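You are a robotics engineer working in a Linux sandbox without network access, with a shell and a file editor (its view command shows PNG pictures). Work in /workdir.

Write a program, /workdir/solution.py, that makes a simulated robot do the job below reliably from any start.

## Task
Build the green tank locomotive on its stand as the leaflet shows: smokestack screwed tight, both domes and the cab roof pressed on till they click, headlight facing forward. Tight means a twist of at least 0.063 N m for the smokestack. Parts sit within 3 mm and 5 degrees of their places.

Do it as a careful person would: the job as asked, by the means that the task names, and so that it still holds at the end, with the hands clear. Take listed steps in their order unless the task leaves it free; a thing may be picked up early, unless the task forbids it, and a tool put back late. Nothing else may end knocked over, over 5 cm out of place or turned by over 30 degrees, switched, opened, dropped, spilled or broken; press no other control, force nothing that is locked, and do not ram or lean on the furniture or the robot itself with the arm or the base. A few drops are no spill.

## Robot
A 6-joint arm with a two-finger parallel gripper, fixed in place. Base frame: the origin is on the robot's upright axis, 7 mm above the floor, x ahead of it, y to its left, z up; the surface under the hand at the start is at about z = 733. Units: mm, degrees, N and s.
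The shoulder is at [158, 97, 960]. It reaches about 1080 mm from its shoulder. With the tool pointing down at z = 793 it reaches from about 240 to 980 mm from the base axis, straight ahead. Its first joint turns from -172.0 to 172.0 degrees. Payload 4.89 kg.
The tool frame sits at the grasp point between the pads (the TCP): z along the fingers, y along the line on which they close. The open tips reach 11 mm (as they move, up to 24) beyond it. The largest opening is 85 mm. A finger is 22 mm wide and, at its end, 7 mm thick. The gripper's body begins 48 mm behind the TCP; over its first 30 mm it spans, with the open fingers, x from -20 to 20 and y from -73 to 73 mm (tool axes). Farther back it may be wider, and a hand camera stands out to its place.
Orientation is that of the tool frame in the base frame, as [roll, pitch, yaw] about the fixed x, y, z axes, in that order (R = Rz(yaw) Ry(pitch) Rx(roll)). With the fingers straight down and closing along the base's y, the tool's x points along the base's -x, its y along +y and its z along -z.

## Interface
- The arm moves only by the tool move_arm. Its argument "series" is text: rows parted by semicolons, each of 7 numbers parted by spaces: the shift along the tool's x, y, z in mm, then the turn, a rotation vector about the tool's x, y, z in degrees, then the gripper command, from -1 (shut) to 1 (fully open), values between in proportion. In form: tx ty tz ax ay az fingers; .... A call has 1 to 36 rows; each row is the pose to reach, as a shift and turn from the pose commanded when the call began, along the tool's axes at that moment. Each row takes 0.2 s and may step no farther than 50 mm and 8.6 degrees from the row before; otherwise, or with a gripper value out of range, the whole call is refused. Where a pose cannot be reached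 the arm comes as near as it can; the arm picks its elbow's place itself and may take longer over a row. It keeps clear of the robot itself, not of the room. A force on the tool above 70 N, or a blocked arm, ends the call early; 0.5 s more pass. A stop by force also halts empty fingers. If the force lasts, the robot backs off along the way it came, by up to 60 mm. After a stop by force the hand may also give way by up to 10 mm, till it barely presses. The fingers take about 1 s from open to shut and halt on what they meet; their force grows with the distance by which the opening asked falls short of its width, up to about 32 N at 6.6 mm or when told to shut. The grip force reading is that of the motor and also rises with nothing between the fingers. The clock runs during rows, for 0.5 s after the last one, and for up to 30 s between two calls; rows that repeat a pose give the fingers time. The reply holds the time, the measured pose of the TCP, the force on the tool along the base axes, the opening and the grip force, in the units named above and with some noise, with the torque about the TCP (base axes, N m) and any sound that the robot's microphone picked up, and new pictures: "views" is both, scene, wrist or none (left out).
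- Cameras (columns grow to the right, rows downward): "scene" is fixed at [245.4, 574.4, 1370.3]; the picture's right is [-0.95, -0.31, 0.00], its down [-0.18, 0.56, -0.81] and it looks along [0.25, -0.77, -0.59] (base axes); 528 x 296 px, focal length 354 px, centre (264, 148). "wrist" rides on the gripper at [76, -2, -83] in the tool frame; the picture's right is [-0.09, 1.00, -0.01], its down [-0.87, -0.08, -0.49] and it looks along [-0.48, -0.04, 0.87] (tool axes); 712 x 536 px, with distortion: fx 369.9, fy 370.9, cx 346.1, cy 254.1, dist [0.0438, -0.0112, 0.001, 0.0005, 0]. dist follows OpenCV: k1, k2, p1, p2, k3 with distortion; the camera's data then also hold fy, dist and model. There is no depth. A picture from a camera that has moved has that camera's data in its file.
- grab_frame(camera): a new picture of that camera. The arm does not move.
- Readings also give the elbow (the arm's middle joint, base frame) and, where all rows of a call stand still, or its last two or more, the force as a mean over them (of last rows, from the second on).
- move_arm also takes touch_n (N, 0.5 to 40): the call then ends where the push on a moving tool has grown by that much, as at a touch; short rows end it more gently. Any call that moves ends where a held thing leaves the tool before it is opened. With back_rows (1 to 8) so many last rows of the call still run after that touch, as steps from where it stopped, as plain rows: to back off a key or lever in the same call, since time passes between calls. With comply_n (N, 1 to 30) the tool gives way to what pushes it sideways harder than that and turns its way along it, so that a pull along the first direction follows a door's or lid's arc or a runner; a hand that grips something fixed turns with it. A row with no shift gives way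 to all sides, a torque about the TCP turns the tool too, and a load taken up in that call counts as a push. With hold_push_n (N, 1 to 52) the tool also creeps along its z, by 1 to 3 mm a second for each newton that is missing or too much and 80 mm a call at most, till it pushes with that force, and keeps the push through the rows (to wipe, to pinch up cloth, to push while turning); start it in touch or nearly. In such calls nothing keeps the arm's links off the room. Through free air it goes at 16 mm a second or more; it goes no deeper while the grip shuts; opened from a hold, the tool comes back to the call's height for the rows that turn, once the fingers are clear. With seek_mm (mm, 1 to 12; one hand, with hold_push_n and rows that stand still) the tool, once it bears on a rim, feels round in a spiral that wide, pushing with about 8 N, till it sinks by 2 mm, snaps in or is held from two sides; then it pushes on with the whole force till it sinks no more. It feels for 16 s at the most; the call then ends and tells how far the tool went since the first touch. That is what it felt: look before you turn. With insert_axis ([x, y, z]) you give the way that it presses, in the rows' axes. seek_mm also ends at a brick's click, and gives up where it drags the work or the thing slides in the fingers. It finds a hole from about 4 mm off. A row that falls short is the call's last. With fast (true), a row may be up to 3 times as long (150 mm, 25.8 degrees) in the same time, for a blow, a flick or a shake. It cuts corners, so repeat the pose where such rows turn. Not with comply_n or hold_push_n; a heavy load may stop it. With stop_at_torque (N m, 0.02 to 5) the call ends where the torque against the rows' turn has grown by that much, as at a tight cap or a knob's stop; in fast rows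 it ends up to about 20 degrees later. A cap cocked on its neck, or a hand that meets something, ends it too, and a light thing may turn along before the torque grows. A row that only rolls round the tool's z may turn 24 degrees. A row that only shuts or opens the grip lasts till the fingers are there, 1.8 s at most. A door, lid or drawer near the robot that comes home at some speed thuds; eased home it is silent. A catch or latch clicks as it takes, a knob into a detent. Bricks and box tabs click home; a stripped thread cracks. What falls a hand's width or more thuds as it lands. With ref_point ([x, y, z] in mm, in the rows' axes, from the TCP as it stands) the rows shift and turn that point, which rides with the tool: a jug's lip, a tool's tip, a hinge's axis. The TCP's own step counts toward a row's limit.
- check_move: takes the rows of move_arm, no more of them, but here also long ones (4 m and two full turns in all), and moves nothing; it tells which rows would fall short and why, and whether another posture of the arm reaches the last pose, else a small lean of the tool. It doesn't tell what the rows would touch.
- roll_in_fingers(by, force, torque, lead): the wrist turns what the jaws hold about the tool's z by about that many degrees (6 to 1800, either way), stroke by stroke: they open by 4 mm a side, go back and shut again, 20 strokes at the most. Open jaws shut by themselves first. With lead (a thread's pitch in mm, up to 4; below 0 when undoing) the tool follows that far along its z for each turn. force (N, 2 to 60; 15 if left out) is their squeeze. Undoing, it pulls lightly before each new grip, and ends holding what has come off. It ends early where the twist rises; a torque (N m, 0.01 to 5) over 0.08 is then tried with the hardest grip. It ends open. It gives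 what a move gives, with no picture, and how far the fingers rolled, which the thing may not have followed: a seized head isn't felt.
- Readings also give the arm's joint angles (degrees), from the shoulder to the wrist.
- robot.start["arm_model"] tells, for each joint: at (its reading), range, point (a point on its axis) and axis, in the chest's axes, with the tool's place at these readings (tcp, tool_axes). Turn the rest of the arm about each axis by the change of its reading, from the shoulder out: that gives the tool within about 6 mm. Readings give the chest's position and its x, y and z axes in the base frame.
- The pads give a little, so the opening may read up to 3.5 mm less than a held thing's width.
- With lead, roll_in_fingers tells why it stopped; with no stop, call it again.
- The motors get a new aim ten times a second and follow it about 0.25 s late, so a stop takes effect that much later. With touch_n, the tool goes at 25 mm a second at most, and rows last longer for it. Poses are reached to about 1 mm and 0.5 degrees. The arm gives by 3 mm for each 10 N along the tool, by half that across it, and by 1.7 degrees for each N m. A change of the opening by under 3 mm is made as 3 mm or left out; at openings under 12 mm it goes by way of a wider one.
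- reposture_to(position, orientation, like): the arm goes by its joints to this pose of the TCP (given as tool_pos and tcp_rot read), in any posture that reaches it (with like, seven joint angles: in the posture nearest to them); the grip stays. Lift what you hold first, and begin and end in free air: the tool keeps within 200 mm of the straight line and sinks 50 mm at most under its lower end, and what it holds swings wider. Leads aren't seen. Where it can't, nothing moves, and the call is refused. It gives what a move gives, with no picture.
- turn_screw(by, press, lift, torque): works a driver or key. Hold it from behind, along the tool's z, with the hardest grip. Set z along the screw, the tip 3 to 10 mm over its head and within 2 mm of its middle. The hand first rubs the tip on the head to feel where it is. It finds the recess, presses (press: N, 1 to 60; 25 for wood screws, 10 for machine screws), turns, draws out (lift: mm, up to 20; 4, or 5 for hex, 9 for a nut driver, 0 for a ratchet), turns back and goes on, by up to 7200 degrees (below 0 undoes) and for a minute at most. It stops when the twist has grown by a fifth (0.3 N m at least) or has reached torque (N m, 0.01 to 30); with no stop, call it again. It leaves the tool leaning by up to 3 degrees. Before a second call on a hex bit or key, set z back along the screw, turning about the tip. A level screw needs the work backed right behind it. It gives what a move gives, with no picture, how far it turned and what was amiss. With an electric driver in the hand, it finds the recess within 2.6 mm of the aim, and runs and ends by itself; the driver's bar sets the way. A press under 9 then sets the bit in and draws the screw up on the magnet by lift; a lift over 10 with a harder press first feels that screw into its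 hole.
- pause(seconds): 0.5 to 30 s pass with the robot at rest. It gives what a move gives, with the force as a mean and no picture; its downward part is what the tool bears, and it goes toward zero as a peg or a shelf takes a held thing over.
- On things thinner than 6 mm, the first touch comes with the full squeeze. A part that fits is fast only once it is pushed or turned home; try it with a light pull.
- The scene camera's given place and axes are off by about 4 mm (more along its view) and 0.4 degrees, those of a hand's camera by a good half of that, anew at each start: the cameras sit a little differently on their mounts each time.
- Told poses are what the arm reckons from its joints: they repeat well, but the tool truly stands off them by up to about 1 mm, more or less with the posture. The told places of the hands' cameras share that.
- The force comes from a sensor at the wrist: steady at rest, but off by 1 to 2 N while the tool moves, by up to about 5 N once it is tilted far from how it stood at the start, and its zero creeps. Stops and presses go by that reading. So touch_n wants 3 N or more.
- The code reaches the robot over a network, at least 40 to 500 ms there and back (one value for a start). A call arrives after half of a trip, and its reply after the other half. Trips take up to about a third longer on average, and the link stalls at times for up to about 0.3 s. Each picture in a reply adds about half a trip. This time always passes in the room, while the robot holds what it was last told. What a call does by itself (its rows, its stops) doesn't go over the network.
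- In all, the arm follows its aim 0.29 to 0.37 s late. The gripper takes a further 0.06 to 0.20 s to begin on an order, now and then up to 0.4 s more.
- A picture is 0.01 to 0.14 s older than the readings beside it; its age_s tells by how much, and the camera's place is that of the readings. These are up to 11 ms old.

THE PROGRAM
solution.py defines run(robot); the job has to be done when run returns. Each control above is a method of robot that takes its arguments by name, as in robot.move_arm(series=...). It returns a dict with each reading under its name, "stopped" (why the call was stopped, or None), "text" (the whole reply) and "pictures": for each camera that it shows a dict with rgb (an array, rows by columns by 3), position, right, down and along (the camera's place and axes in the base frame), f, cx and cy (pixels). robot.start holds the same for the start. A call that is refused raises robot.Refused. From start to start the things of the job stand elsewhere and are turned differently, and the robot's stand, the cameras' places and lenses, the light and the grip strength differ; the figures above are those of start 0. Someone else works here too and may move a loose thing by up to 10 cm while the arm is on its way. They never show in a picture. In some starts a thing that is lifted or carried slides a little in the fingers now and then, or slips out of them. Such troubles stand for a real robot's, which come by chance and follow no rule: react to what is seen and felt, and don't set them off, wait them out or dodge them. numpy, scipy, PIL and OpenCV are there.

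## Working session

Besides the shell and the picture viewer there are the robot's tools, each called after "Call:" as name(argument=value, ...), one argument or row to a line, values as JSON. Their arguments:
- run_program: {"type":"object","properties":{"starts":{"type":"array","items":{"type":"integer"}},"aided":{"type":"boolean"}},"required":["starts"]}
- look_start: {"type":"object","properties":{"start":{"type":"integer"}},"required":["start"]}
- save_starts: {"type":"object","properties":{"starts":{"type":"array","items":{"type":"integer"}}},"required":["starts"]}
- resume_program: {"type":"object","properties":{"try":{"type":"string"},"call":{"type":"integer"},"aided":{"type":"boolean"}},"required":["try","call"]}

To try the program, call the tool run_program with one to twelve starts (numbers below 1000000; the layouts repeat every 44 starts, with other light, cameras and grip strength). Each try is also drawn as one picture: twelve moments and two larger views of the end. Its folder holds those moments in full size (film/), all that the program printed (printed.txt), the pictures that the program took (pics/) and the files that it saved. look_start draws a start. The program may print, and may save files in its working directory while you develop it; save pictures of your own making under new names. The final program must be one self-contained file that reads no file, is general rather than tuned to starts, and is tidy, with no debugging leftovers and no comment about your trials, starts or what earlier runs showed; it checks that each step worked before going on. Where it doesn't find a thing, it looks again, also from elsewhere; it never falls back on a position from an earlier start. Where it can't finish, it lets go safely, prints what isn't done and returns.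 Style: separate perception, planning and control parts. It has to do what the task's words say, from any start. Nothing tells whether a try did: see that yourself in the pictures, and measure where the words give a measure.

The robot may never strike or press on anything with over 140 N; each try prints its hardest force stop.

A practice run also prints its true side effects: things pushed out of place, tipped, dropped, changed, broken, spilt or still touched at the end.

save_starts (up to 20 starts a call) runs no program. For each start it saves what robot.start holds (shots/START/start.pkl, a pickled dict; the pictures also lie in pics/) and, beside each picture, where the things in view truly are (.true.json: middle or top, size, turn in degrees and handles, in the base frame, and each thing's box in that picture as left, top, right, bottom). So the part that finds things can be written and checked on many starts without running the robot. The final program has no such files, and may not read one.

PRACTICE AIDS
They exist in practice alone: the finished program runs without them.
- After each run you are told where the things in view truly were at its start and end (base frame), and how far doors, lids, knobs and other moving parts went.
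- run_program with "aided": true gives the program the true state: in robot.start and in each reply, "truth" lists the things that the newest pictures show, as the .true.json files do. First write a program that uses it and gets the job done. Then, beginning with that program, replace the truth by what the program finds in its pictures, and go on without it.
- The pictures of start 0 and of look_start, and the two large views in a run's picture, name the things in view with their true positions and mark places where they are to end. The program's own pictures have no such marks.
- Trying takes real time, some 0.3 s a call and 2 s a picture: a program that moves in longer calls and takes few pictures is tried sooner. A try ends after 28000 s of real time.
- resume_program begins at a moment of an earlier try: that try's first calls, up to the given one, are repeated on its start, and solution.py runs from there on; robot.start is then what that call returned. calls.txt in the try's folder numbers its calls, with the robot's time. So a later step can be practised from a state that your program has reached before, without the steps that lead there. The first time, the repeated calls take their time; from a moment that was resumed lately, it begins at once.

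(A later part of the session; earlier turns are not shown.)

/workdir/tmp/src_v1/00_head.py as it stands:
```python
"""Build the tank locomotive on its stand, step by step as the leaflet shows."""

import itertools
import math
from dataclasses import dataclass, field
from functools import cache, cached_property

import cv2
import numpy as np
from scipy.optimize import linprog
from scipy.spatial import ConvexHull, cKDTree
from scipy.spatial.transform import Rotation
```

```bash
cd /workdir && wc -l src/*.py dev/*.py && cat src/00_head.py src/10_geometry.py src/20_kit.py
```

```text
    13 src/00_head.py
   225 src/10_geometry.py
   219 src/20_kit.py
    33 src/25_hand.py
   233 src/30_perception.py
   243 src/35_site.py
   255 src/40_parts.py
    60 src/45_tracking.py
    76 src/50_kinematics.py
   270 src/55_planning.py
   135 src/70_control.py
   366 src/80_job.py
     8 dev/build.py
    90 dev/bundle.py
    63 dev/collect.py
    24 dev/collect2.py
    52 dev/env.py
    40 dev/findboard.py
    42 dev/lib0.py
    27 dev/ortho.py
   114 dev/perc_old.py
    62 dev/record.py
   129 dev/shapes_p.py
    20 dev/t1.py
    17 dev/t2.py
    12 dev/t3.py
    15 dev/t4.py
    11 dev/t5.py
    36 dev/t6.py
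    24 dev/t7.py
    13 dev/t8.py
    17 dev/t9.py
    37 dev/view0.py
  2981 total
"""Build the tank locomotive on its stand, step by step as the leaflet shows."""

import contextlib
import itertools
import math
from dataclasses import dataclass, field
from functools import cache, cached_property

import cv2
import numpy as np
from scipy.optimize import linprog
from scipy.spatial import ConvexHull, cKDTree
from scipy.spatial.transform import Rotation
# ======================================================================================
# Geometry: poses and bodies made of convex solids (mm, degrees)
# ======================================================================================

X, Y, Z = AXES = np.eye(3)


def unit(v):
    v = np.asarray(v, float)
    return v / np.maximum(np.linalg.norm(v, axis=-1, keepdims=True), 1e-12)


def turn(axis, degrees):
    """Rotation matrix about a unit axis."""
    return cv2.Rodrigues(np.radians(np.asarray(axis, float) * degrees))[0]


def turn_vector(rotation):
    return Rotation.from_matrix(rotation).as_rotvec(degrees=True)


def pose(rotation=None, position=(0, 0, 0)):
    result = np.eye(4)
    if rotation is not None:
        result[:3, :3] = rotation
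    result[:3, 3] = position
    return result


def poses(positions, turn_vectors):
    result = np.tile(np.eye(4), (len(positions), 1, 1))
    result[:, :3, :3] = Rotation.from_rotvec(turn_vectors, degrees=True).as_matrix()
    result[:, :3, 3] = positions
    return result


def shift(x=0.0, y=0.0, z=0.0):
    return pose(None, (x, y, z))


def turned(axis, degrees):
    return pose(turn(axis, degrees))


def inverse(frame):
    return pose(frame[:3, :3].T, -frame[:3, :3].T @ frame[:3, 3])


def carry(frame, points):
    """Points of a frame (or of each of several), in the coordinates that the frame is given in."""
    origin = frame[:3, 3] if frame.ndim == 2 else frame[:, None, :3, 3]
    return np.asarray(points) @ frame[..., :3, :3].swapaxes(-1, -2) + origin


def angle_between(a, b):
    return float(np.degrees(np.arccos(np.clip(unit(a) @ unit(b), -1, 1))))


def swing(a, b):
    """The least rotation that takes direction a to direction b."""
    axis = np.cross(a, b)
    if np.linalg.norm(axis) < 1e-9:
        axis = np.cross(a, X if abs(unit(a)[0]) < 0.9 else Y)
    return turn(unit(axis), angle_between(a, b))


def gap(a, b):
    """Distance and angle between two poses."""
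    cosine = (np.trace(a[:3, :3].T @ b[:3, :3]) - 1) / 2
    return (float(np.linalg.norm(a[:3, 3] - b[:3, 3])),
            float(np.degrees(np.arccos(np.clip(cosine, -1, 1)))))


def nudged(frame, step, pivot):
    """A pose after a step: a shift, and a turn (radians) about a pivot."""
    rotation = cv2.Rodrigues(np.asarray(step[3:], float))[0]
    return pose(rotation @ frame[:3, :3], pivot + step[:3] + rotation @ (frame[:3, 3] - pivot))


def step_between(a, b, point=(0, 0, 0)):
    """The step that takes pose a to pose b, with one of their own points as the pivot."""
    return np.append(carry(b, point) - carry(a, point), np.radians(turn_vector(b[:3, :3] @ a[:3, :3].T)))


def grid(xs, ys, z):
    """Level points, in rows along x."""
    return np.stack([*np.meshgrid(xs, ys), np.full((len(ys), len(xs)), z)], axis=-1)


def ramp(value, zero, one):
    return np.clip((value - zero) / (one - zero), 0, 1)


def wrap(degrees):
    return (degrees + 180.0) % 360.0 - 180.0


def heading(v):
    return math.degrees(math.atan2(v[1], v[0]))


def climb(score, spread, rounds=10, count=100):
    """The numbers near zero that score best, and their score (the cross-entropy method)."""
    noise = np.random.default_rng(0).standard_normal((rounds, count, len(spread)))
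    best = mean = np.zeros(len(spread))
    covariance = np.diag(np.square(spread))
    for draws in noise:
        trials = np.vstack([best, mean + draws @ np.linalg.cholesky(covariance).T])
        scores = score(trials)
        elite = trials[np.argsort(-scores)[:count // 7]]
        covariance = 0.3 * covariance + 0.7 * (elite - mean).T @ (elite - mean) / len(elite)
        best, mean = elite[0], elite.mean(axis=0)
    return best, float(scores.max())


@dataclass
class Solid:
    """A convex piece. A smooth one shows its facets' edges only in its outline."""
    material: int
    corners: np.ndarray
    smooth: bool = False


def span(middle, half):
    return middle - half, middle + half


def box(material, xs, ys, zs, bevel=None):
    """A box; bevel = (at low x, at high x, at both y, height) draws its top in."""
    xs, ys, zs = (span(0, v) if np.isscalar(v) else v for v in (xs, ys, zs))
    if bevel is None:
        return Solid(material, np.array(list(itertools.product(xs, ys, zs)), float))
    low, high, side, height = bevel
    lower = itertools.product(xs, ys, (zs[0], zs[1] - height))
    top = itertools.product((xs[0] + low, xs[1] - high), (ys[0] + side, ys[1] - side), zs[1:])
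    return Solid(material, np.array([*lower, *top], float))


def lathe(material, axis, centre, profile, facets=24):
    """A turned solid along axis 0, 1 or 2; profile lists (place along the axis, radius)."""
    angles = (np.arange(facets) + 0.5) * 2 * np.pi / facets
    circle = np.column_stack([np.cos(angles), np.sin(angles)]) * (1 + (np.pi / facets) ** 2 / 4)
    rings = [np.insert(circle * radius + centre, axis, at, axis=1) for at, radius in profile]
    return Solid(material, np.vstack(rings), smooth=True)


def rod(material, axis, centre, ends, radius, facets=24):
    return lathe(material, axis, centre, [(at, radius) for at in ends], facets)


def mirrored(axis, *solids):
    """The solids together with their mirror images."""
    flip = 1 - 2 * AXES[axis]
    return [*solids, *(Solid(s.material, s.corners * flip, s.smooth) for s in solids)]


class Body:
    """A rigid thing: a union of convex solids, with points sampled along their edges."""

    def __init__(self, solids, scale=1.0, spacing=2.0):
        self.solids = [Solid(s.material, s.corners * scale, s.smooth) for s in solids]
        self.corners = np.vstack([s.corners for s in self.solids])
        self.low, self.high = self.corners.min(axis=0), self.corners.max(axis=0)
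        self.centre = (self.low + self.high) / 2
        self.radius = float(np.linalg.norm(self.corners - self.centre, axis=1).max())
        self.spacing = spacing
        self.hulls = [ConvexHull(s.corners) for s in self.solids]
        self.planes = [np.unique(h.equations.round(6), axis=0).astype(np.float32) for h in self.hulls]
        self.bounds = np.array([(s.corners.min(axis=0), s.corners.max(axis=0)) for s in self.solids])

    @cached_property
    def edges(self):
        """Edge samples: end corners, share of the way, length, both faces' normals, sharpness."""
        samples, first = [], 0
        for solid, hull in zip(self.solids, self.hulls):
            normals = hull.equations[:, :3]
            for face, k in np.argwhere(hull.neighbors > np.arange(len(normals))[:, None]):
                a, b = normals[face], normals[hull.neighbors[face, k]]
                i, j = np.delete(hull.simplices[face], k) + first
                length = np.linalg.norm(self.corners[i] - self.corners[j])
                if a @ b > 0.9999 or length < 0.7:
                    continue
                count = math.ceil(length / self.spacing)
                sharp = a @ b < (0.7 if solid.smooth else 0.95)
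                samples += [((i, j), (n + 0.5) / count, length / count, (a, b), sharp)
                            for n in range(count)]
            first += len(solid.corners)
        return [np.array(column) for column in zip(*samples)]

    def cast(self, origins, directions):
        """Depth, material (-1 where nothing is hit) and surface normal for each ray."""
        directions = np.asarray(directions, np.float32)
        origins = np.broadcast_to(np.asarray(origins, np.float32), directions.shape)
        depth = np.full(len(directions), np.inf, np.float32)
        material, normal = np.full(len(directions), -1), np.zeros_like(directions)
        enter, leave = -np.inf, np.inf
        bounds = self.bounds.astype(np.float32)
        for k in range(3):
            rate = 1 / (directions[:, k] + np.float32(1e-12))
            a, b = ((bounds[:, side, k, None] - origins[:, k]) * rate for side in (0, 1))
            enter, leave = np.maximum(enter, np.minimum(a, b)), np.minimum(leave, np.maximum(a, b))
        for solid, planes, near in zip(self.solids, self.planes, enter <= leave):
            rays = np.flatnonzero(near)
            if not len(rays):
                continue
            slope = planes[:, :3] @ directions[rays].T + np.float32(1e-12)
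            meet = -(planes[:, :3] @ origins[rays].T + planes[:, 3:]) / slope
            front = np.where(slope < 0, meet, -np.inf)
            hit = front.max(axis=0)
            good = (hit < np.where(slope > 0, meet, np.inf).min(axis=0)) & (hit > 0) & (hit < depth[rays])
            rays = rays[good]
            depth[rays], material[rays] = hit[good], solid.material
            normal[rays] = planes[front[:, good].argmax(axis=0), :3]
        return depth, material, normal

    @cached_property
    def wire(self):
        """A thin set of points along all edges, for collision checks."""
        ends, share = self.edges[:2]
        points = self.corners[ends[:, 0]] * (1 - share[:, None]) + self.corners[ends[:, 1]] * share[:, None]
        return points[np.unique(np.floor(points / self.spacing), axis=0, return_index=True)[1]]

    def distance(self, points):
        """A lower bound of each point's distance from the body, negative inside."""
        return np.min([(p[:, :3] @ points.T + p[:, 3:]).max(axis=0) for p in self.planes], axis=0)
# ======================================================================================
# The kit: shapes, grips and the leaflet's steps (nominal sizes; x forward, z up)
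# ======================================================================================

GREEN, BLACK, BRASS, RED, STEEL, GREY, COPPER, SPOKES, COAL, BROWN, MAT, PLY, WOOD, PAPER = range(14)

AXLES, MOTOR_X, NOTCH_X, REAR_PEG_X, FRONT_PEG_X = (-32, 4, 40), -14, 71, -57, 52
TANK_X, TANK_Y, BUNKER_X = -2, 23.5, -87
STEAM_X, SAND_X, STACK_X, LAMP_X, BOILER_TOP = -34, 2, 38, 56, 37.7
BOARD_HALF, BOARD_Y, BOARD_THICKNESS, BOARD_RIM = (400, 155), 50, 9.2, 4
CHOCK_XS, CHOCK_YS = (154, 174, 216, 236, 278, 298), (-82, -38)
LEAFLET_HALF, LEAFLET_HEIGHT, LEAFLET_SLOPE = 210, 297, 62.5


def stand_solids():
    """The stand with the frame on it; its origin lies on the kit's board."""
    half, floor, top, end, slot, pocket = 13.85, 29, 48, 91.3, 2.85, 8.2

    def block(start, stop, leads=(2, 2)):
        return box(BLACK, (start, stop), half, (floor, top), (*leads, 2, 3))

    rear, middle, front = AXLES
    return [
        box(BROWN, 118, 38, (1.5, 10)), box(BLACK, end, half, (22, floor)),
        block(-end, rear - slot, (0, 2)), block(rear + slot, MOTOR_X - pocket),
        block(MOTOR_X + pocket, middle - slot), block(middle + slot, front - slot),
        block(front + slot, NOTCH_X - 10, (2, 0)), block(NOTCH_X + 10, end, (2, 0)),
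        box(BLACK, span(MOTOR_X, pocket), pocket, (floor, 36.4)),
        box(BLACK, span(NOTCH_X, 10), half, (floor, 36)),
        box(BRASS, span(REAR_PEG_X, 8), 5, (top, 59), (1.2, 1.2, 1.2, 2)),
        box(BRASS, span(FRONT_PEG_X, 3.5), 5, (top, 59), (1.2, 1.2, 1.2, 2)),
        *mirrored(1, box(STEEL, 116, span(17.1, 0.9), (14, 16.7)),
                  box(BLACK, span(MOTOR_X, pocket + 1), (pocket, half), (floor, top), (0, 0, 2, 3)))]


def board_solids():
    """The kit's board with its chocks, in the stand's frame."""
    return [box(MAT, BOARD_HALF[0], span(BOARD_Y, BOARD_HALF[1]), (-BOARD_THICKNESS, 0)),
            *(box(PLY, span(x, 4), CHOCK_YS, (0, 5)) for x in CHOCK_XS)]


def wheelset_solids():
    """Its origin lies in the middle of the axle."""
    return [rod(STEEL, 1, (0, 0), (-14.5, 14.5), 2.4, 16), *mirrored(
        1, rod(STEEL, 1, (0, 0), (14.5, 15.2), 15.2, 32), rod(STEEL, 1, (0, 0), (15.2, 19), 13.9, 32),
        rod(BLACK, 1, (0, 0), (14.4, 14.5), 11.7), rod(SPOKES, 1, (0, 0), (19, 19.1), 11.7))]


def motor_solids():
    return [box(BLACK, 8, 8, (1.2, 12)), box(BLACK, 6.8, 6.8, (0, 1.2)),
            rod(STEEL, 2, (0, 0), (12, 30), 7.75), rod(BRASS, 2, (0, 0), (30, 35), 6.3)]


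def cylinder_solids():
    return [box(BLACK, 9.6, 15, (10, 20)), *mirrored(
        1, box(BLACK, 9.2, (15, 26.2), (9.3, 18.2)), rod(GREEN, 0, (22.2, 6.6), (-9.8, 9.8), 5.8),
        rod(BRASS, 0, (22.2, 6.6), (-10.1, 10.1), 5, 16))]


def running_board_solids():
    half, end, beam, plate, rib, lead = 29, 98, 94.2, (12, 16), (16, 22), (1, 1, 1, 1.6)
    holes = [(span(REAR_PEG_X, 8.3), 5.3), (span(MOTOR_X, 8.7), 8.7), (span(FRONT_PEG_X, 3.8), 5.3)]
    stops = [-end, *(x for xs, _ in holes for x in xs), end]
    return [
        *(box(BLACK, stops[k:k + 2], half, plate) for k in range(0, 8, 2)),
        *mirrored(1, *(box(BLACK, xs, (y, half), plate) for xs, y in holes),
                  box(RED, beam, (half - 1.5, half), (8.4, 12)),
                  box(BRASS, span(TANK_X, 12), span(TANK_Y, 2.2), rib, lead)),
        *mirrored(0, box(RED, (beam, end), half, (0, 12)), box(BLACK, (end, 105.7), 2.8, (4, 8.4))),
        box(BRASS, span(BUNKER_X, 2.8), 10, rib, lead)]


def tank_solids():
    line = 0.45
    return [box(GREEN, 28, 5.5, (0, 26.8)), rod(BRASS, 2, (0, 0), (26.8, 29.3), 3.4, 16),
            *(box(BRASS, 24.8, 5.52, span(z, line)) for z in (3.25, 23.8)),
            *mirrored(0, box(BRASS, span(24.8, line), 5.52, (3.25, 23.8)))]


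def boiler_solids():
    axis, radius, back, smokebox, front, top = (0, 20), 16.6, -63, 32, 60, BOILER_TOP
    peg = [(top, 3), (43.3, 3), (44.5, 2)]
    return [
        rod(GREEN, 0, axis, (back, smokebox), radius, 32), box(GREEN, (back, -29), radius, (0, 20)),
        rod(BLACK, 0, axis, (smokebox, front), 17, 32),
        *(rod(BRASS, 0, axis, span(x, 0.6), 16.8, 32) for x in (-28, -12, 16, 31.2)),
        box(BLACK, (19, 33), 10, (0, 8)), box(BLACK, (36, 54), 11, (0, 8)),
        rod(BRASS, 2, (STEAM_X, 0), (31, top), 10), lathe(BRASS, 2, (STEAM_X, 0), peg, 16),
        rod(GREEN, 2, (SAND_X, 0), (32, top), 8.5), lathe(BRASS, 2, (SAND_X, 0), peg, 16),
        rod(BLACK, 2, (STACK_X, 0), (33, top), 8),
        lathe(STEEL, 2, (STACK_X, 0), [(top, 2), (44.8, 2), (46, 1)], 12),
        box(BLACK, span(LAMP_X, 6), 6, (34, top)),
        box(BRASS, span(LAMP_X, 2.4), 2.4, (top, 43.9), (0.7, 0.7, 0.7, 1.2))]


def cab_solids():
    x, y, wall, walls, porthole = 19, 28, 2.5, (4, 46), (19, 38)
    return [
        *mirrored(0, box(BLACK, (8.3, x), y, (0, 4)), box(GREEN, (x - wall, x), y, walls), *mirrored(
            1, rod(BRASS, 0, porthole, (x, x + 0.1), 4.8, 16),
            rod(BLACK, 0, porthole, (x, x + 0.2), 3.8, 16))),
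        *mirrored(1, box(BLACK, 8.3, (5.3, y), (0, 4)), box(GREEN, x - wall, (y - wall, y), walls),
                  box(BRASS, 12, (y, y + 0.1), (27, 42)), box(BLACK, 10.8, (y, y + 0.2), (28.2, 40.8)))]


def bunker_solids():
    return [box(GREEN, 9.5, 26, (0, 23.8)), box(COAL, 6, 23, (23.8, 24.4))]


def stack_solids():
    return [lathe(BLACK, 2, (0, 0), [(0, 7.6), (2.5, 7)]), rod(BLACK, 2, (0, 0), (2.5, 20.3), 7),
            rod(COPPER, 2, (0, 0), (20.3, 23.3), 8.3), rod(BLACK, 2, (0, 0), (23.3, 23.4), 5.3)]


def dome_solids(material, radius, shoulder, height):
    cap = [(shoulder + (height - shoulder) * math.sin(a), radius * math.cos(a))
           for a in np.radians([0, 18, 36, 54, 70, 84])]
    return [lathe(material, 2, (0, 0), [(0, radius + 0.5), *cap])]


def headlight_solids():
    return [box(RED, 6, 6, (0, 13.7)), rod(BRASS, 2, (0, 0), (13.7, 16.6), 2.1, 12),
            rod(BRASS, 0, (0, 7.9), (6, 7.8), 4.8), rod(STEEL, 0, (0, 7.9), (7.8, 8.1), 4.1, 16)]


def roof_solids():
    x, y, under, eave, crown = 21, 29.5, 5, 9.8, 15
    arch = [(v * y, eave + (crown - eave) * (1 - v * v)) for v in np.linspace(-1, 1, 13)]
    section = [(-y, under), (y, under), *arch]
    return [Solid(GREY, np.array([(end, *yz) for end in (-x, x) for yz in section]), smooth=True),
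            box(GREY, 16.4, 25.4, (0, under)), box(GREY, 6, 6, (crown - 0.2, crown + 0.9))]


@dataclass(frozen=True)
class Grip:
    """Where the pads may take a part: the axis they close along, and the box that lies between them."""
    axis: int
    centre: tuple
    half: tuple
    cost: float = 0.0


@dataclass(frozen=True, eq=False)
class Kind:
    """A kind of part. rests lists which of its directions may point up, the usual one first."""
    name: str
    solids: list
    turns: int              # how many headings look and fit alike
    rests: tuple
    grips: tuple
    spin: int = None        # the axis about which it is round


WHEELSET = Kind("wheelset", wheelset_solids(), 2, (Z, Y), spin=1, grips=(
    Grip(1, (0, 0, 1), (7, 19, 7)), *(Grip(0, (0, y, 0), (14.6, 2, 0), 10) for y in (16.7, -16.7))))
MOTOR = Kind("motor", motor_solids(), 4, (Z, X, -Z), (
    Grip(1, (0, 0, 23.5), (0, 7.8, 6.5)), Grip(1, (0, 0, 8), (6, 8, 4), 4), Grip(2, (0, 0, 17.5), (4, 4, 17.5), 4)))
CYLINDERS = Kind("cylinder block", cylinder_solids(), 2, (Z, X, -Z), (
    Grip(1, (0, 0, 6.6), (8, 28.5, 0)), Grip(1, (0, 0, 14.5), (8, 26.4, 3.5), 5),
    *(Grip(0, (0, y, 15), (9.6, 8, 4), 4 + abs(y) / 6) for y in (0, 15, -15))))
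RUNNING_BOARD = Kind("running board", running_board_solids(), 1, (Z, -Z, Y, -Y), tuple(
    Grip(1, (x, 0, 12), (9, 29, 4), 0.06 * abs(x)) for x in (0, 15, -15, 30, -30, 45, -45)))
TANK = Kind("side tank", tank_solids(), 2, (Z, Y, -Z, X), (
    *(Grip(1, (x, 0, 20), (9, 5.5, 6), 0.1 * abs(x)) for x in (0, 8, -8, 16, -16)),
    Grip(0, (0, 0, 18), (28, 5, 7), 1), *(Grip(2, (x, 0, 13.4), (9, 4, 13.4), 5) for x in (17, -17))))
BOILER = Kind("boiler", boiler_solids(), 1, (Z, Y, -Y), tuple(
    Grip(1, (x, 0, 20), (9, 16.8, 0), 0.06 * abs(x)) for x in (0, 8, 15, 20, 26, -12, 38)))
CAB = Kind("cab", cab_solids(), 2, (Z, X, Y, -Z), (
    Grip(1, (0, 0, 35.5), (9, 28, 8.5)), Grip(0, (0, 0, 35.5), (19, 9, 8.5), 3),
    Grip(1, (0, 0, 13), (9, 28, 9), 6), Grip(0, (0, 0, 13), (19, 9, 9), 6)))
BUNKER = Kind("coal bunker", bunker_solids(), 2, (Z, X, -Z, Y), (
    Grip(1, (0, 0, 17.5), (7, 26, 5.5)), Grip(1, (0, 0, 7), (7, 26, 5.5), 4), Grip(2, (0, 0, 13), (7, 9, 13), 6),
    *(Grip(0, (0, y, 16.5), (9.5, 9, 6.5), 3 + abs(y) / 12) for y in (0, 12, -12))))
STACK = Kind("smokestack", stack_solids(), 24, (X, Z, -Z), spin=2, grips=(
    Grip(1, (0, 0, 16.5), (0, 8, 5.5)), Grip(1, (0, 0, 7), (0, 7.3, 5.5), 3), Grip(2, (0, 0, 11.6), (4, 4, 11.6), 4)))
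SAND_DOME = Kind("sand dome", dome_solids(GREEN, 7.8, 9, 15.2), 24, (Z, X, -Z), spin=2, grips=(
    Grip(1, (0, 0, 6.5), (0, 8, 2.5)),))
STEAM_DOME = Kind("steam dome", dome_solids(BRASS, 9.4, 12.4, 19.3), 24, (Z, X, -Z), spin=2, grips=(
    Grip(1, (0, 0, 8.2), (0, 9.5, 3.8)),))
HEADLIGHT = Kind("headlight", headlight_solids(), 1, (Z, Y, -Y, X, -X, -Z), (
    Grip(1, (0, 0, 9), (5, 6, 4)), Grip(0, (1, 0, 8), (7, 3, 3), 6)))
ROOF = Kind("cab roof", roof_solids(), 2, (Z, -Z), (Grip(0, (0, 0, 9), (21, 9, 4)), Grip(1, (0, 0, 7), (9, 29.5, 2), 2)))

LARGEST_FIRST = (RUNNING_BOARD, BOILER, CAB, BUNKER, TANK, CYLINDERS, WHEELSET, ROOF, MOTOR, STACK,
                 STEAM_DOME, SAND_DOME, HEADLIGHT)


@dataclass(frozen=True, eq=False)
class Seat:
    """Where a part belongs on its host (the stand, if none), how deep it slips on, what holds it."""
    name: str
    kind: Kind
    host: Kind
    place: tuple
    depth: float
    fastening: str = None

    @property
    def proud(self):
        """How far the part stands above its place until it is fastened."""
        return {None: 0.0, "click": 1.3, "thread": 2.3}[self.fastening]


LEAFLET = (
    *(Seat(f"{which} wheelset", WHEELSET, None, (x, 0, 31.3), 19)
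      for which, x in zip(("rear", "middle", "front"), AXLES)),
    Seat("cylinder block", CYLINDERS, None, (NOTCH_X, 0, 26), 22),
    Seat("motor", MOTOR, None, (MOTOR_X, 0, 36), 12),
    Seat("running board", RUNNING_BOARD, None, (0, 0, 36), 23),
    Seat("left side tank", TANK, RUNNING_BOARD, (TANK_X, TANK_Y, 16), 6),
    Seat("right side tank", TANK, RUNNING_BOARD, (TANK_X, -TANK_Y, 16), 6),
    Seat("boiler", BOILER, None, (26, 0, 52), 29),
    Seat("cab", CAB, None, (REAR_PEG_X, 0, 52), 37),
    Seat("coal bunker", BUNKER, RUNNING_BOARD, (BUNKER_X, 0, 16), 46),
    Seat("smokestack", STACK, BOILER, (STACK_X, 0, BOILER_TOP), 9, "thread"),
    Seat("sand dome", SAND_DOME, BOILER, (SAND_X, 0, BOILER_TOP), 7, "click"),
    Seat("steam dome", STEAM_DOME, BOILER, (STEAM_X, 0, BOILER_TOP), 7, "click"),
    Seat("headlight", HEADLIGHT, BOILER, (LAMP_X, 0, BOILER_TOP), 7),
    Seat("cab roof", ROOF, CAB, (0, 0, 41), 5, "click"))
```

```bash
cd /workdir && cat src/80_job.py
```

```text
# ======================================================================================
# Control: the job, step by step
# ======================================================================================

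HOVER = 42.0            # mm between the hand and a part when it takes its last look
SQUEEZE = 8.0           # mm by which the fingers are told to close on a part
PLACING_LEAN = 25.0     # degrees that the hand may lean when it puts a part on the model
TIGHT = 0.1             # N m, well above the 0.063 that the smokestack needs
THREAD_LEAD = 0.9       # mm for each turn
HARDEST_PRESS = 54.0    # N
ATTEMPTS = 9


class Job:
    """Builds the locomotive, checking each step and starting it anew where it didn't work."""

    def __init__(self, robot):
        self.robot = robot
        self.planner = Planner(robot.start)
        self.arm = Arm(robot, self.planner.kinematics)
        self.correction = np.eye(4)
        self.site = self.bearing = None
        self.load = None        # what the hand holds, in the tool's frame
        self.trail = None       # where the part in question was last known to be
        self.doubts = []

    # ---------------------------------------------------------------- moving and looking

    def view(self):
        return View(self.arm.reading, correction=self.correction)

    def go(self, tools, look=True):
        """Move to the first of some poses that a free way leads to, and tell which."""
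        arm = self.arm
        for tool in itertools.islice(tools, 8):
            for way in itertools.islice(self.planner.routes(arm.tool, tool, max(arm.width, arm.opening), self.load), 3):
                if arm.can_follow(way):
                    arm.follow(way, 1.0 if self.load is None else 0.6, look)
                    return tool
        raise Setback("the arm has no free way")

    def look_at(self, point, distance, swerve=0.0, slant=5.0, margin=150.0):
        self.arm.opening = FULL_OPENING
        self.go(self.planner.viewpoints(point, distance, self.bearing + swerve, slant, margin))
        return self.view()

    def survey(self, board, rows=(95, -75), swerve=0.0):
        """Views of the whole board and its surroundings."""
        return [self.look_at(carry(board, (x * (-1) ** k, y, 0)), 310, swerve)
                for k, y in enumerate(rows) for x in (330, 110, -110, -330)]

    def explore(self):
        """Find the board, the stand and the leaflet, calibrate the hand's camera, and list the parts."""
        views = [View(self.robot.start, camera) for camera in ("scene", "wrist")]
        for attempt in range(4):
            try:
                return self.measure_site(views, swerve=(0, 20, -20, 40)[attempt])
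            except Setback as setback:
                log('SETBACK explore', setback)  #DEV
                self.back_off()
                self.planner.site, self.planner.floor = None, NOMINAL_SURFACE + 70
                views += self.look_round(attempt)
        raise Setback("the stand was not found")

    def look_round(self, attempt):
        """Views from high up in other directions."""
        high = pose(self.arm.tool[:3, :3], (*self.robot.start["tool_pos"][:2], NOMINAL_SURFACE + 380))
        views = []
        for angle in (-60, 0, 60):
            with contextlib.suppress(Setback):
                self.go([pose(turn(Z, angle + 20 * attempt) @ DOWN, high[:3, 3])])
                views.append(self.view())
        return views

    def measure_site(self, views, swerve):
        planner, board = self.planner, find_board(views)
        if board is None:
            raise Setback("the board was not found")
        self.bearing = heading(-board[:3, 1])
        survey = self.survey(board, swerve=swerve)
        views += survey
        board, scale = fit_board(board, survey)
        stand, leaflet = find_stand(board, scale, survey), find_leaflet(board, scale, survey)
        if stand is None or leaflet is None:
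            raise Setback("the stand or the leaflet was not found")
        planner.site, planner.floor = Site(stand, scale, leaflet), stand[2, 3] + TALLEST_PART + 5
        close = [self.look_at(carry(stand, (x, 0, 35)), *look) for x, *look in (
            (0, 170, 90, 43), (50, 140, 0, 48), (0, 200, 0, 0), (-50, 140, 0, 48), (0, 170, -90, 43), (0, 190, 180, 10))]
        stand, scale, correction, support = calibrate(stand, scale, close + survey)
        log('calibrated', scale, correction[:3, 3], support)  #DEV
        if support < 0.42:
            raise Setback("the stand could not be measured")
        for view in survey:
            view.camera = view.told @ correction
        self.correction, self.site = correction, Site(stand, scale, leaflet)
        planner.site, planner.floor = self.site, self.site.table
        look_over(self.site, survey, self.site.board.centre, (470, 290))
        log('found', [(t.kind.name, round(float(t.merit), 2)) for t in self.site.loose])  #DEV

    # ---------------------------------------------------------------- finding a part

    def candidates(self, kind):
        return sorted((thing for thing in self.site.loose if thing.kind is kind), key=lambda thing: -thing.merit)

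    def hunt(self, kind):
        """Look for a part round where it was last, then everywhere."""
        site, trail, self.trail = self.site, self.trail, None
        board = site.stand.frame @ shift(y=BOARD_Y * site.scale)
        if trail is not None:
            centre = np.append(trail[:2], board[2, 3])
            look_over(site, [self.look_at(centre, 290, swerve, 12) for swerve in (-50, 50)], centre, (150, 150))
        for rows, swerve, half in (((110, -90), 25, (490, 310)), ((230, 0, -150), -25, (560, 400))):
            if not self.candidates(kind):
                look_over(site, self.survey(board, rows, swerve), board[:3, 3], half)
        log('  hunted', [(t.kind.name, round(float(t.merit), 2)) for t in site.loose])  #DEV

    def locate(self, kind, attempt):
        """A part of this kind, measured from close by together with its neighbours."""
        self.hunt(kind)
        choices = self.candidates(kind)
        if not choices:
            raise Setback("it was not found")
        known = choices[attempt // 3 % len(choices)]
        self.trail, twist = known.centre, (0, 25, -25)[attempt % 3]
        views = [self.look_at(known.centre, 160 + 0.6 * known.body.radius, swerve + twist, 26, known.body.radius / 2)
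                 for swerve in (65, -65)]
        look_over(self.site, views, known.centre, (known.body.radius + 45,) * 2, known)
        for part in self.candidates(kind):
            if np.linalg.norm(part.centre - known.centre) < 25:
                log(' located', part.merit, self.site.on_board(part.centre)[0], part.frame[2, :3]); shot(views[0], part.body, part.frame, 'locate')  #DEV
                return part
        raise Setback("it no longer lies where it was")

    # ---------------------------------------------------------------- handling a part

    def take(self, part, plan):
        """Grip a part and lift it, making sure of where it sits in the hand."""
        arm, hold = self.arm, inverse(plan.take.part) @ plan.take.tool
        arm.opening, part.frame = plan.take.opening, plan.take.part
        self.go([plan.take.tool @ shift(z=-HOVER)])
        frame = find_again(self.site, part, self.view())
        if frame is None:
            shot(self.view(), part.body, part.frame, 'GONE')  #DEV
            raise Setback("it no longer lies where it was")
        tool = frame @ hold
        arm.settle(tool @ shift(z=-HOVER), 0.8, 0.5)
        if arm.slide(tool[:3, 3] - arm.tool[:3, 3], touch=6, careful=12) and gap(arm.tool, tool)[0] > 2:
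            raise Setback("the fingers met something on their way to it")
        arm.grip(plan.width - SQUEEZE, look=True)
        log('  grip', plan.width, arm.width, arm.reading['finger_force'], arm.force, step_between(tool, arm.tool)[:3])  #DEV
        if not arm.holding or abs(arm.width - plan.width) > 3.5:
            raise Setback("the fingers did not close on it")
        step = step_between(inverse(hold), inverse(arm.tool) @ frame, part.body.centre) * (1, 0, 1, 0, 1, 0)
        load = Thing(part.body, nudged(inverse(hold), step, carry(inverse(hold), part.body.centre)), part.kind)
        load.frame, support = find_in_hand(load, self.view(), (0.5, 0.4, 0.3, 0.7, 1, 1.5))
        if support < 0.35:
            raise Setback("it does not sit in the fingers as planned")
        self.load = load
        self.site.loose.remove(part)
        arm.slide(20 * Z, touch=15)
        self.check_load()

    def check_load(self):
        if not self.arm.holding:
            raise Setback("it slipped out of the fingers")

    def hover(self, goal, height):
        """Carry the load to above a goal and see how it sits in the hand there."""
        self.go([shift(z=height) @ goal @ inverse(self.load.frame)])
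        self.check_load()
        view = self.view()
        self.load.frame, support = find_in_hand(self.load, view, (0.15, 0.15, 0.15, 0.3, 0.3, 0.3))
        return view, support

    def let_go(self, opening):
        self.arm.grip(opening)
        self.trail, self.load = carry(self.arm.tool, self.load.centre), None
        self.arm.slide(-HOVER * self.arm.tool[:3, 2], touch=15, look=True)

    def set_down(self, stance):
        """Put the load down on the board."""
        arm, load = self.arm, self.load
        self.hover(stance.part, TALLEST_PART)
        tool = stance.part @ inverse(load.frame)
        arm.settle(shift(z=TALLEST_PART) @ tool, 3, 0.6)
        arm.slide(Z * (tool[2, 3] - 8 - arm.tool[2, 3]), touch=4, careful=20)
        log('  set down', arm.tool[2, 3] - tool[2, 3])  #DEV
        self.check_load()
        self.site.loose.append(Thing(load.body, stance.part, load.kind, slack=1.5, merit=1.0))
        if arm.tool[2, 3] > tool[2, 3] + 10:
            raise Setback("something lies where it was to be put down")
        self.let_go(stance.opening)
        self.trail = None

    def insert(self, seat, stance):
        """Lower the load onto its seat until it bears there."""
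        arm, site = self.arm, self.site
        for _ in range(3):
            view, support = self.hover(stance.part, seat.depth + 7)
            if support < 0.35:
                raise Setback("it has shifted in the fingers")
            goal = find_host(site, seat, self.load, view) @ inverse(site.host(seat).frame) @ stance.part
            tool = shift(z=seat.proud) @ goal @ inverse(self.load.frame)
            arm.settle(shift(z=seat.depth + 5 - seat.proud) @ tool)
            if self.lower(tool):
                return self.let_go(stance.opening)
            arm.slide(Z * (tool[2, 3] + seat.depth + 10 - arm.tool[2, 3]), touch=25)
        raise Setback("it would not go on")

    def lower(self, tool):
        """Go down to a pose by touch: gently, then firmly, then feeling round. Tells whether that worked."""
        arm = self.arm
        for push in (lambda: arm.slide(Z * (tool[2, 3] - 5 - arm.tool[2, 3]), touch=5, careful=60),
                     lambda: arm.slide(Z * (tool[2, 3] - 5 - arm.tool[2, 3]), touch=10, careful=60),
                     lambda: arm.seek(3, 10),
                     lambda: arm.slide(Z * (tool[2, 3] - 5 - arm.tool[2, 3]), touch=6, careful=60)):
            push()
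            log('  lowered', step_between(tool, arm.tool) * (1, 1, 1, 57, 57, 57), arm.force, [l for l in arm.reading['text'].splitlines() if 'seek' in l or 'heard' in l or 'stopped' in l and 'as was asked' not in l])  #DEV
            self.check_load()
            if arm.tool[2, 3] < tool[2, 3] + 2:
                return True
        return False

    # ---------------------------------------------------------------- fastening

    def press(self, part):
        """Press on a part with the shut fingertips until it clicks. Tells whether it did."""
        arm, top = self.arm, carry(part.frame, Z * part.body.high[2])
        for _ in range(2):
            if arm.heard("snap", "click"):
                break
            arm.grip(0)
            self.go(self.planner.above(top + Z * (tip_reach(0) + 8), 0, arm.tool), look=False)
            if arm.slide(-12 * Z, touch=4, careful=12):
                for _ in range(10):
                    missing = HARDEST_PRESS - arm.force[2]
                    if missing < 2 or arm.heard("snap", "click"):
                        break
                    arm.slide(-Z * np.clip(missing / 3, 1.2, 4), touch=30, careful=4)
                log('  pressed', arm.force, arm.heard('snap'), arm.tool[2, 3] - top[2] - tip_reach(0))  #DEV
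            arm.send([shift(z=z) @ arm.tool for z in (5, 10, 15, 20, 30, 40, 50, 50)])
        return arm.heard("snap", "click")

    def screw(self, part):
        """Turn a part down its thread until it is tight. Tells whether it is."""
        arm, width = self.arm, 2 * part.body.high[1]
        point = carry(part.frame, Z * (0.35 * part.body.high[2] + 2.3 + tip_reach(width)))
        arm.opening = width + 12
        tool = shift(z=-30) @ self.go(self.planner.above(point + 30 * Z, arm.opening, arm.tool))
        others = placed(thing for thing in self.site.model if thing is not part)
        seen = fit_edges(part.body, Belief(shift(z=2.3) @ part.frame, (0.7, 0.7, 0.2, 0.5, 0.5, 1)), [self.view()], (2, 1.2, 0.8), others)
        tool[:2, 3] = seen[:2, 3]
        arm.settle(shift(z=20) @ tool)
        if arm.slide(Z * (tool[2, 3] - arm.tool[2, 3]), touch=6):
            raise Setback("the fingers met something on their way to it")
        tight = False
        for _ in range(6):
            tight = arm.roll(1200, TIGHT, THREAD_LEAD) and arm.reading["fingers rolled"] < 20
            log('  rolled', arm.reading['stopped'], arm.reading['fingers rolled'], arm.tool[2, 3] - tool[2, 3], arm.sounds[-1])  #DEV
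            if tight or arm.heard("crack") or arm.tool[2, 3] < tool[2, 3] - 5:
                break
        arm.slide(HOVER * Z, touch=15)
        return tight and not arm.heard("crack")

    # ---------------------------------------------------------------- the steps

    def put_on(self, seat, attempt):
        """Bring a part to its seat, by way of an open spot if it has to be held differently."""
        arm, planner, site = self.arm, self.planner, self.site
        for _ in range(5):
            part = self.locate(seat.kind, attempt)
            direct = planner.transfer(part, site.place(seat) @ alike(seat.kind), arm.tool, PLACING_LEAN)
            plan = direct or planner.regrasp(part, arm.tool)
            if plan is None:
                raise Setback("the hand cannot get at it")
            log(' plan' if direct else ' regrasp', plan.width, plan.take.cost, plan.leave.cost, plan.take.opening, plan.leave.opening, (inverse(plan.take.part) @ plan.take.tool)[:3, 2:].T.ravel())  #DEV
            self.take(part, plan)
            if direct:
                return self.insert(seat, plan.leave)
            self.set_down(plan.leave)
        raise Setback("it could not be turned the right way up")

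    def sits(self, seat):
        """Whether a seat's part is seen in its place, from either side."""
        centre = carry(self.site.place(seat), self.site.bodies[seat.kind].centre)
        views = [self.look_at(centre, 170, swerve, 25, self.site.bodies[seat.kind].radius) for swerve in (50, -50)]
        return is_seated(self.site, seat, views)

    def back_off(self):
        """After a setback: get clear of the work, with nothing in the hand."""
        arm = self.arm
        arm.rest(3)
        if self.load is not None and not arm.holding:
            self.trail, self.load = carry(arm.tool, self.load.centre), None
        if self.load is None and arm.holding:
            arm.grip(arm.width + 8)
        if self.planner.room(arm.tool, arm.width, self.load).min() < 15:
            arm.slide(HOVER * (-arm.tool[:3, 2] if self.load is None else Z), touch=30)
        if self.load is not None:
            stance = self.planner.way_out(self.load, arm.width, arm.tool)
            if stance is None:
                raise Setback("there is no room to put it down")
            self.set_down(stance)

    def build(self, seat):
        """One part of the leaflet's steps, from finding it to fastening it."""
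        site, reason = self.site, None
        self.arm.sounds.clear()
        for attempt in range(ATTEMPTS):
            log(seat.name, attempt, 'call', self.robot.n, self.arm.reading['time_s'])  #DEV
            try:
                if reason:
                    self.back_off()
                    near = self.trail is not None and np.linalg.norm((self.trail - site.place(seat)[:3, 3])[:2]) < 25
                    if near and self.sits(seat):
                        break
                self.put_on(seat, attempt)
                if is_seated(site, seat, [self.view()]):
                    break
                raise Setback("it was not seen in its place")
            except Setback as setback:
                log('SETBACK', setback)  #DEV
                reason = setback
        else:
            raise reason
        self.trail = None
        part = site.built[seat] = Thing(site.bodies[seat.kind], site.place(seat), seat.kind)
        if seat.fastening == "thread" and not self.screw(part):
            self.doubts.append(f"the {seat.name} is on, but did not come tight")
        if seat.fastening == "click" and not self.press(part):
            self.doubts.append(f"the {seat.name} is on, but was not heard to click")

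    def inspect(self):
        """Look the finished model over from three sides."""
        centre = carry(self.site.stand.frame, 75 * Z)
        views = [self.look_at(centre, 200, swerve, 40) for swerve in (-80, 0, 80)]
        for seat in LEAFLET[5:]:
            if not is_seated(self.site, seat, views):
                self.doubts.append(f"the {seat.name} was not seen in its place at the end")

    def withdraw(self):
        for _ in range(3):
            with contextlib.suppress(Setback):
                self.back_off()
                if self.site:
                    self.look_at(carry(self.site.stand.frame, (0, 40, 60)), 330, 0, 15)
                return

    def run(self):
        try:
            self.explore()
            for seat in LEAFLET:
                if seat in self.site.built: continue  #DEV
                self.build(seat)
            self.inspect()
        except Setback as setback:
            self.doubts.append(f"the work stopped because {setback}")
        self.withdraw()
        missing = [seat.name for seat in LEAFLET if not self.site or seat not in self.site.built]
        if missing:
            self.doubts.append("still to be put on: " + ", ".join(missing))
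        print("Not done: " + "; ".join(self.doubts) + "." if self.doubts else "The locomotive is built.")


def run(robot):
    Job(robot).run()
```

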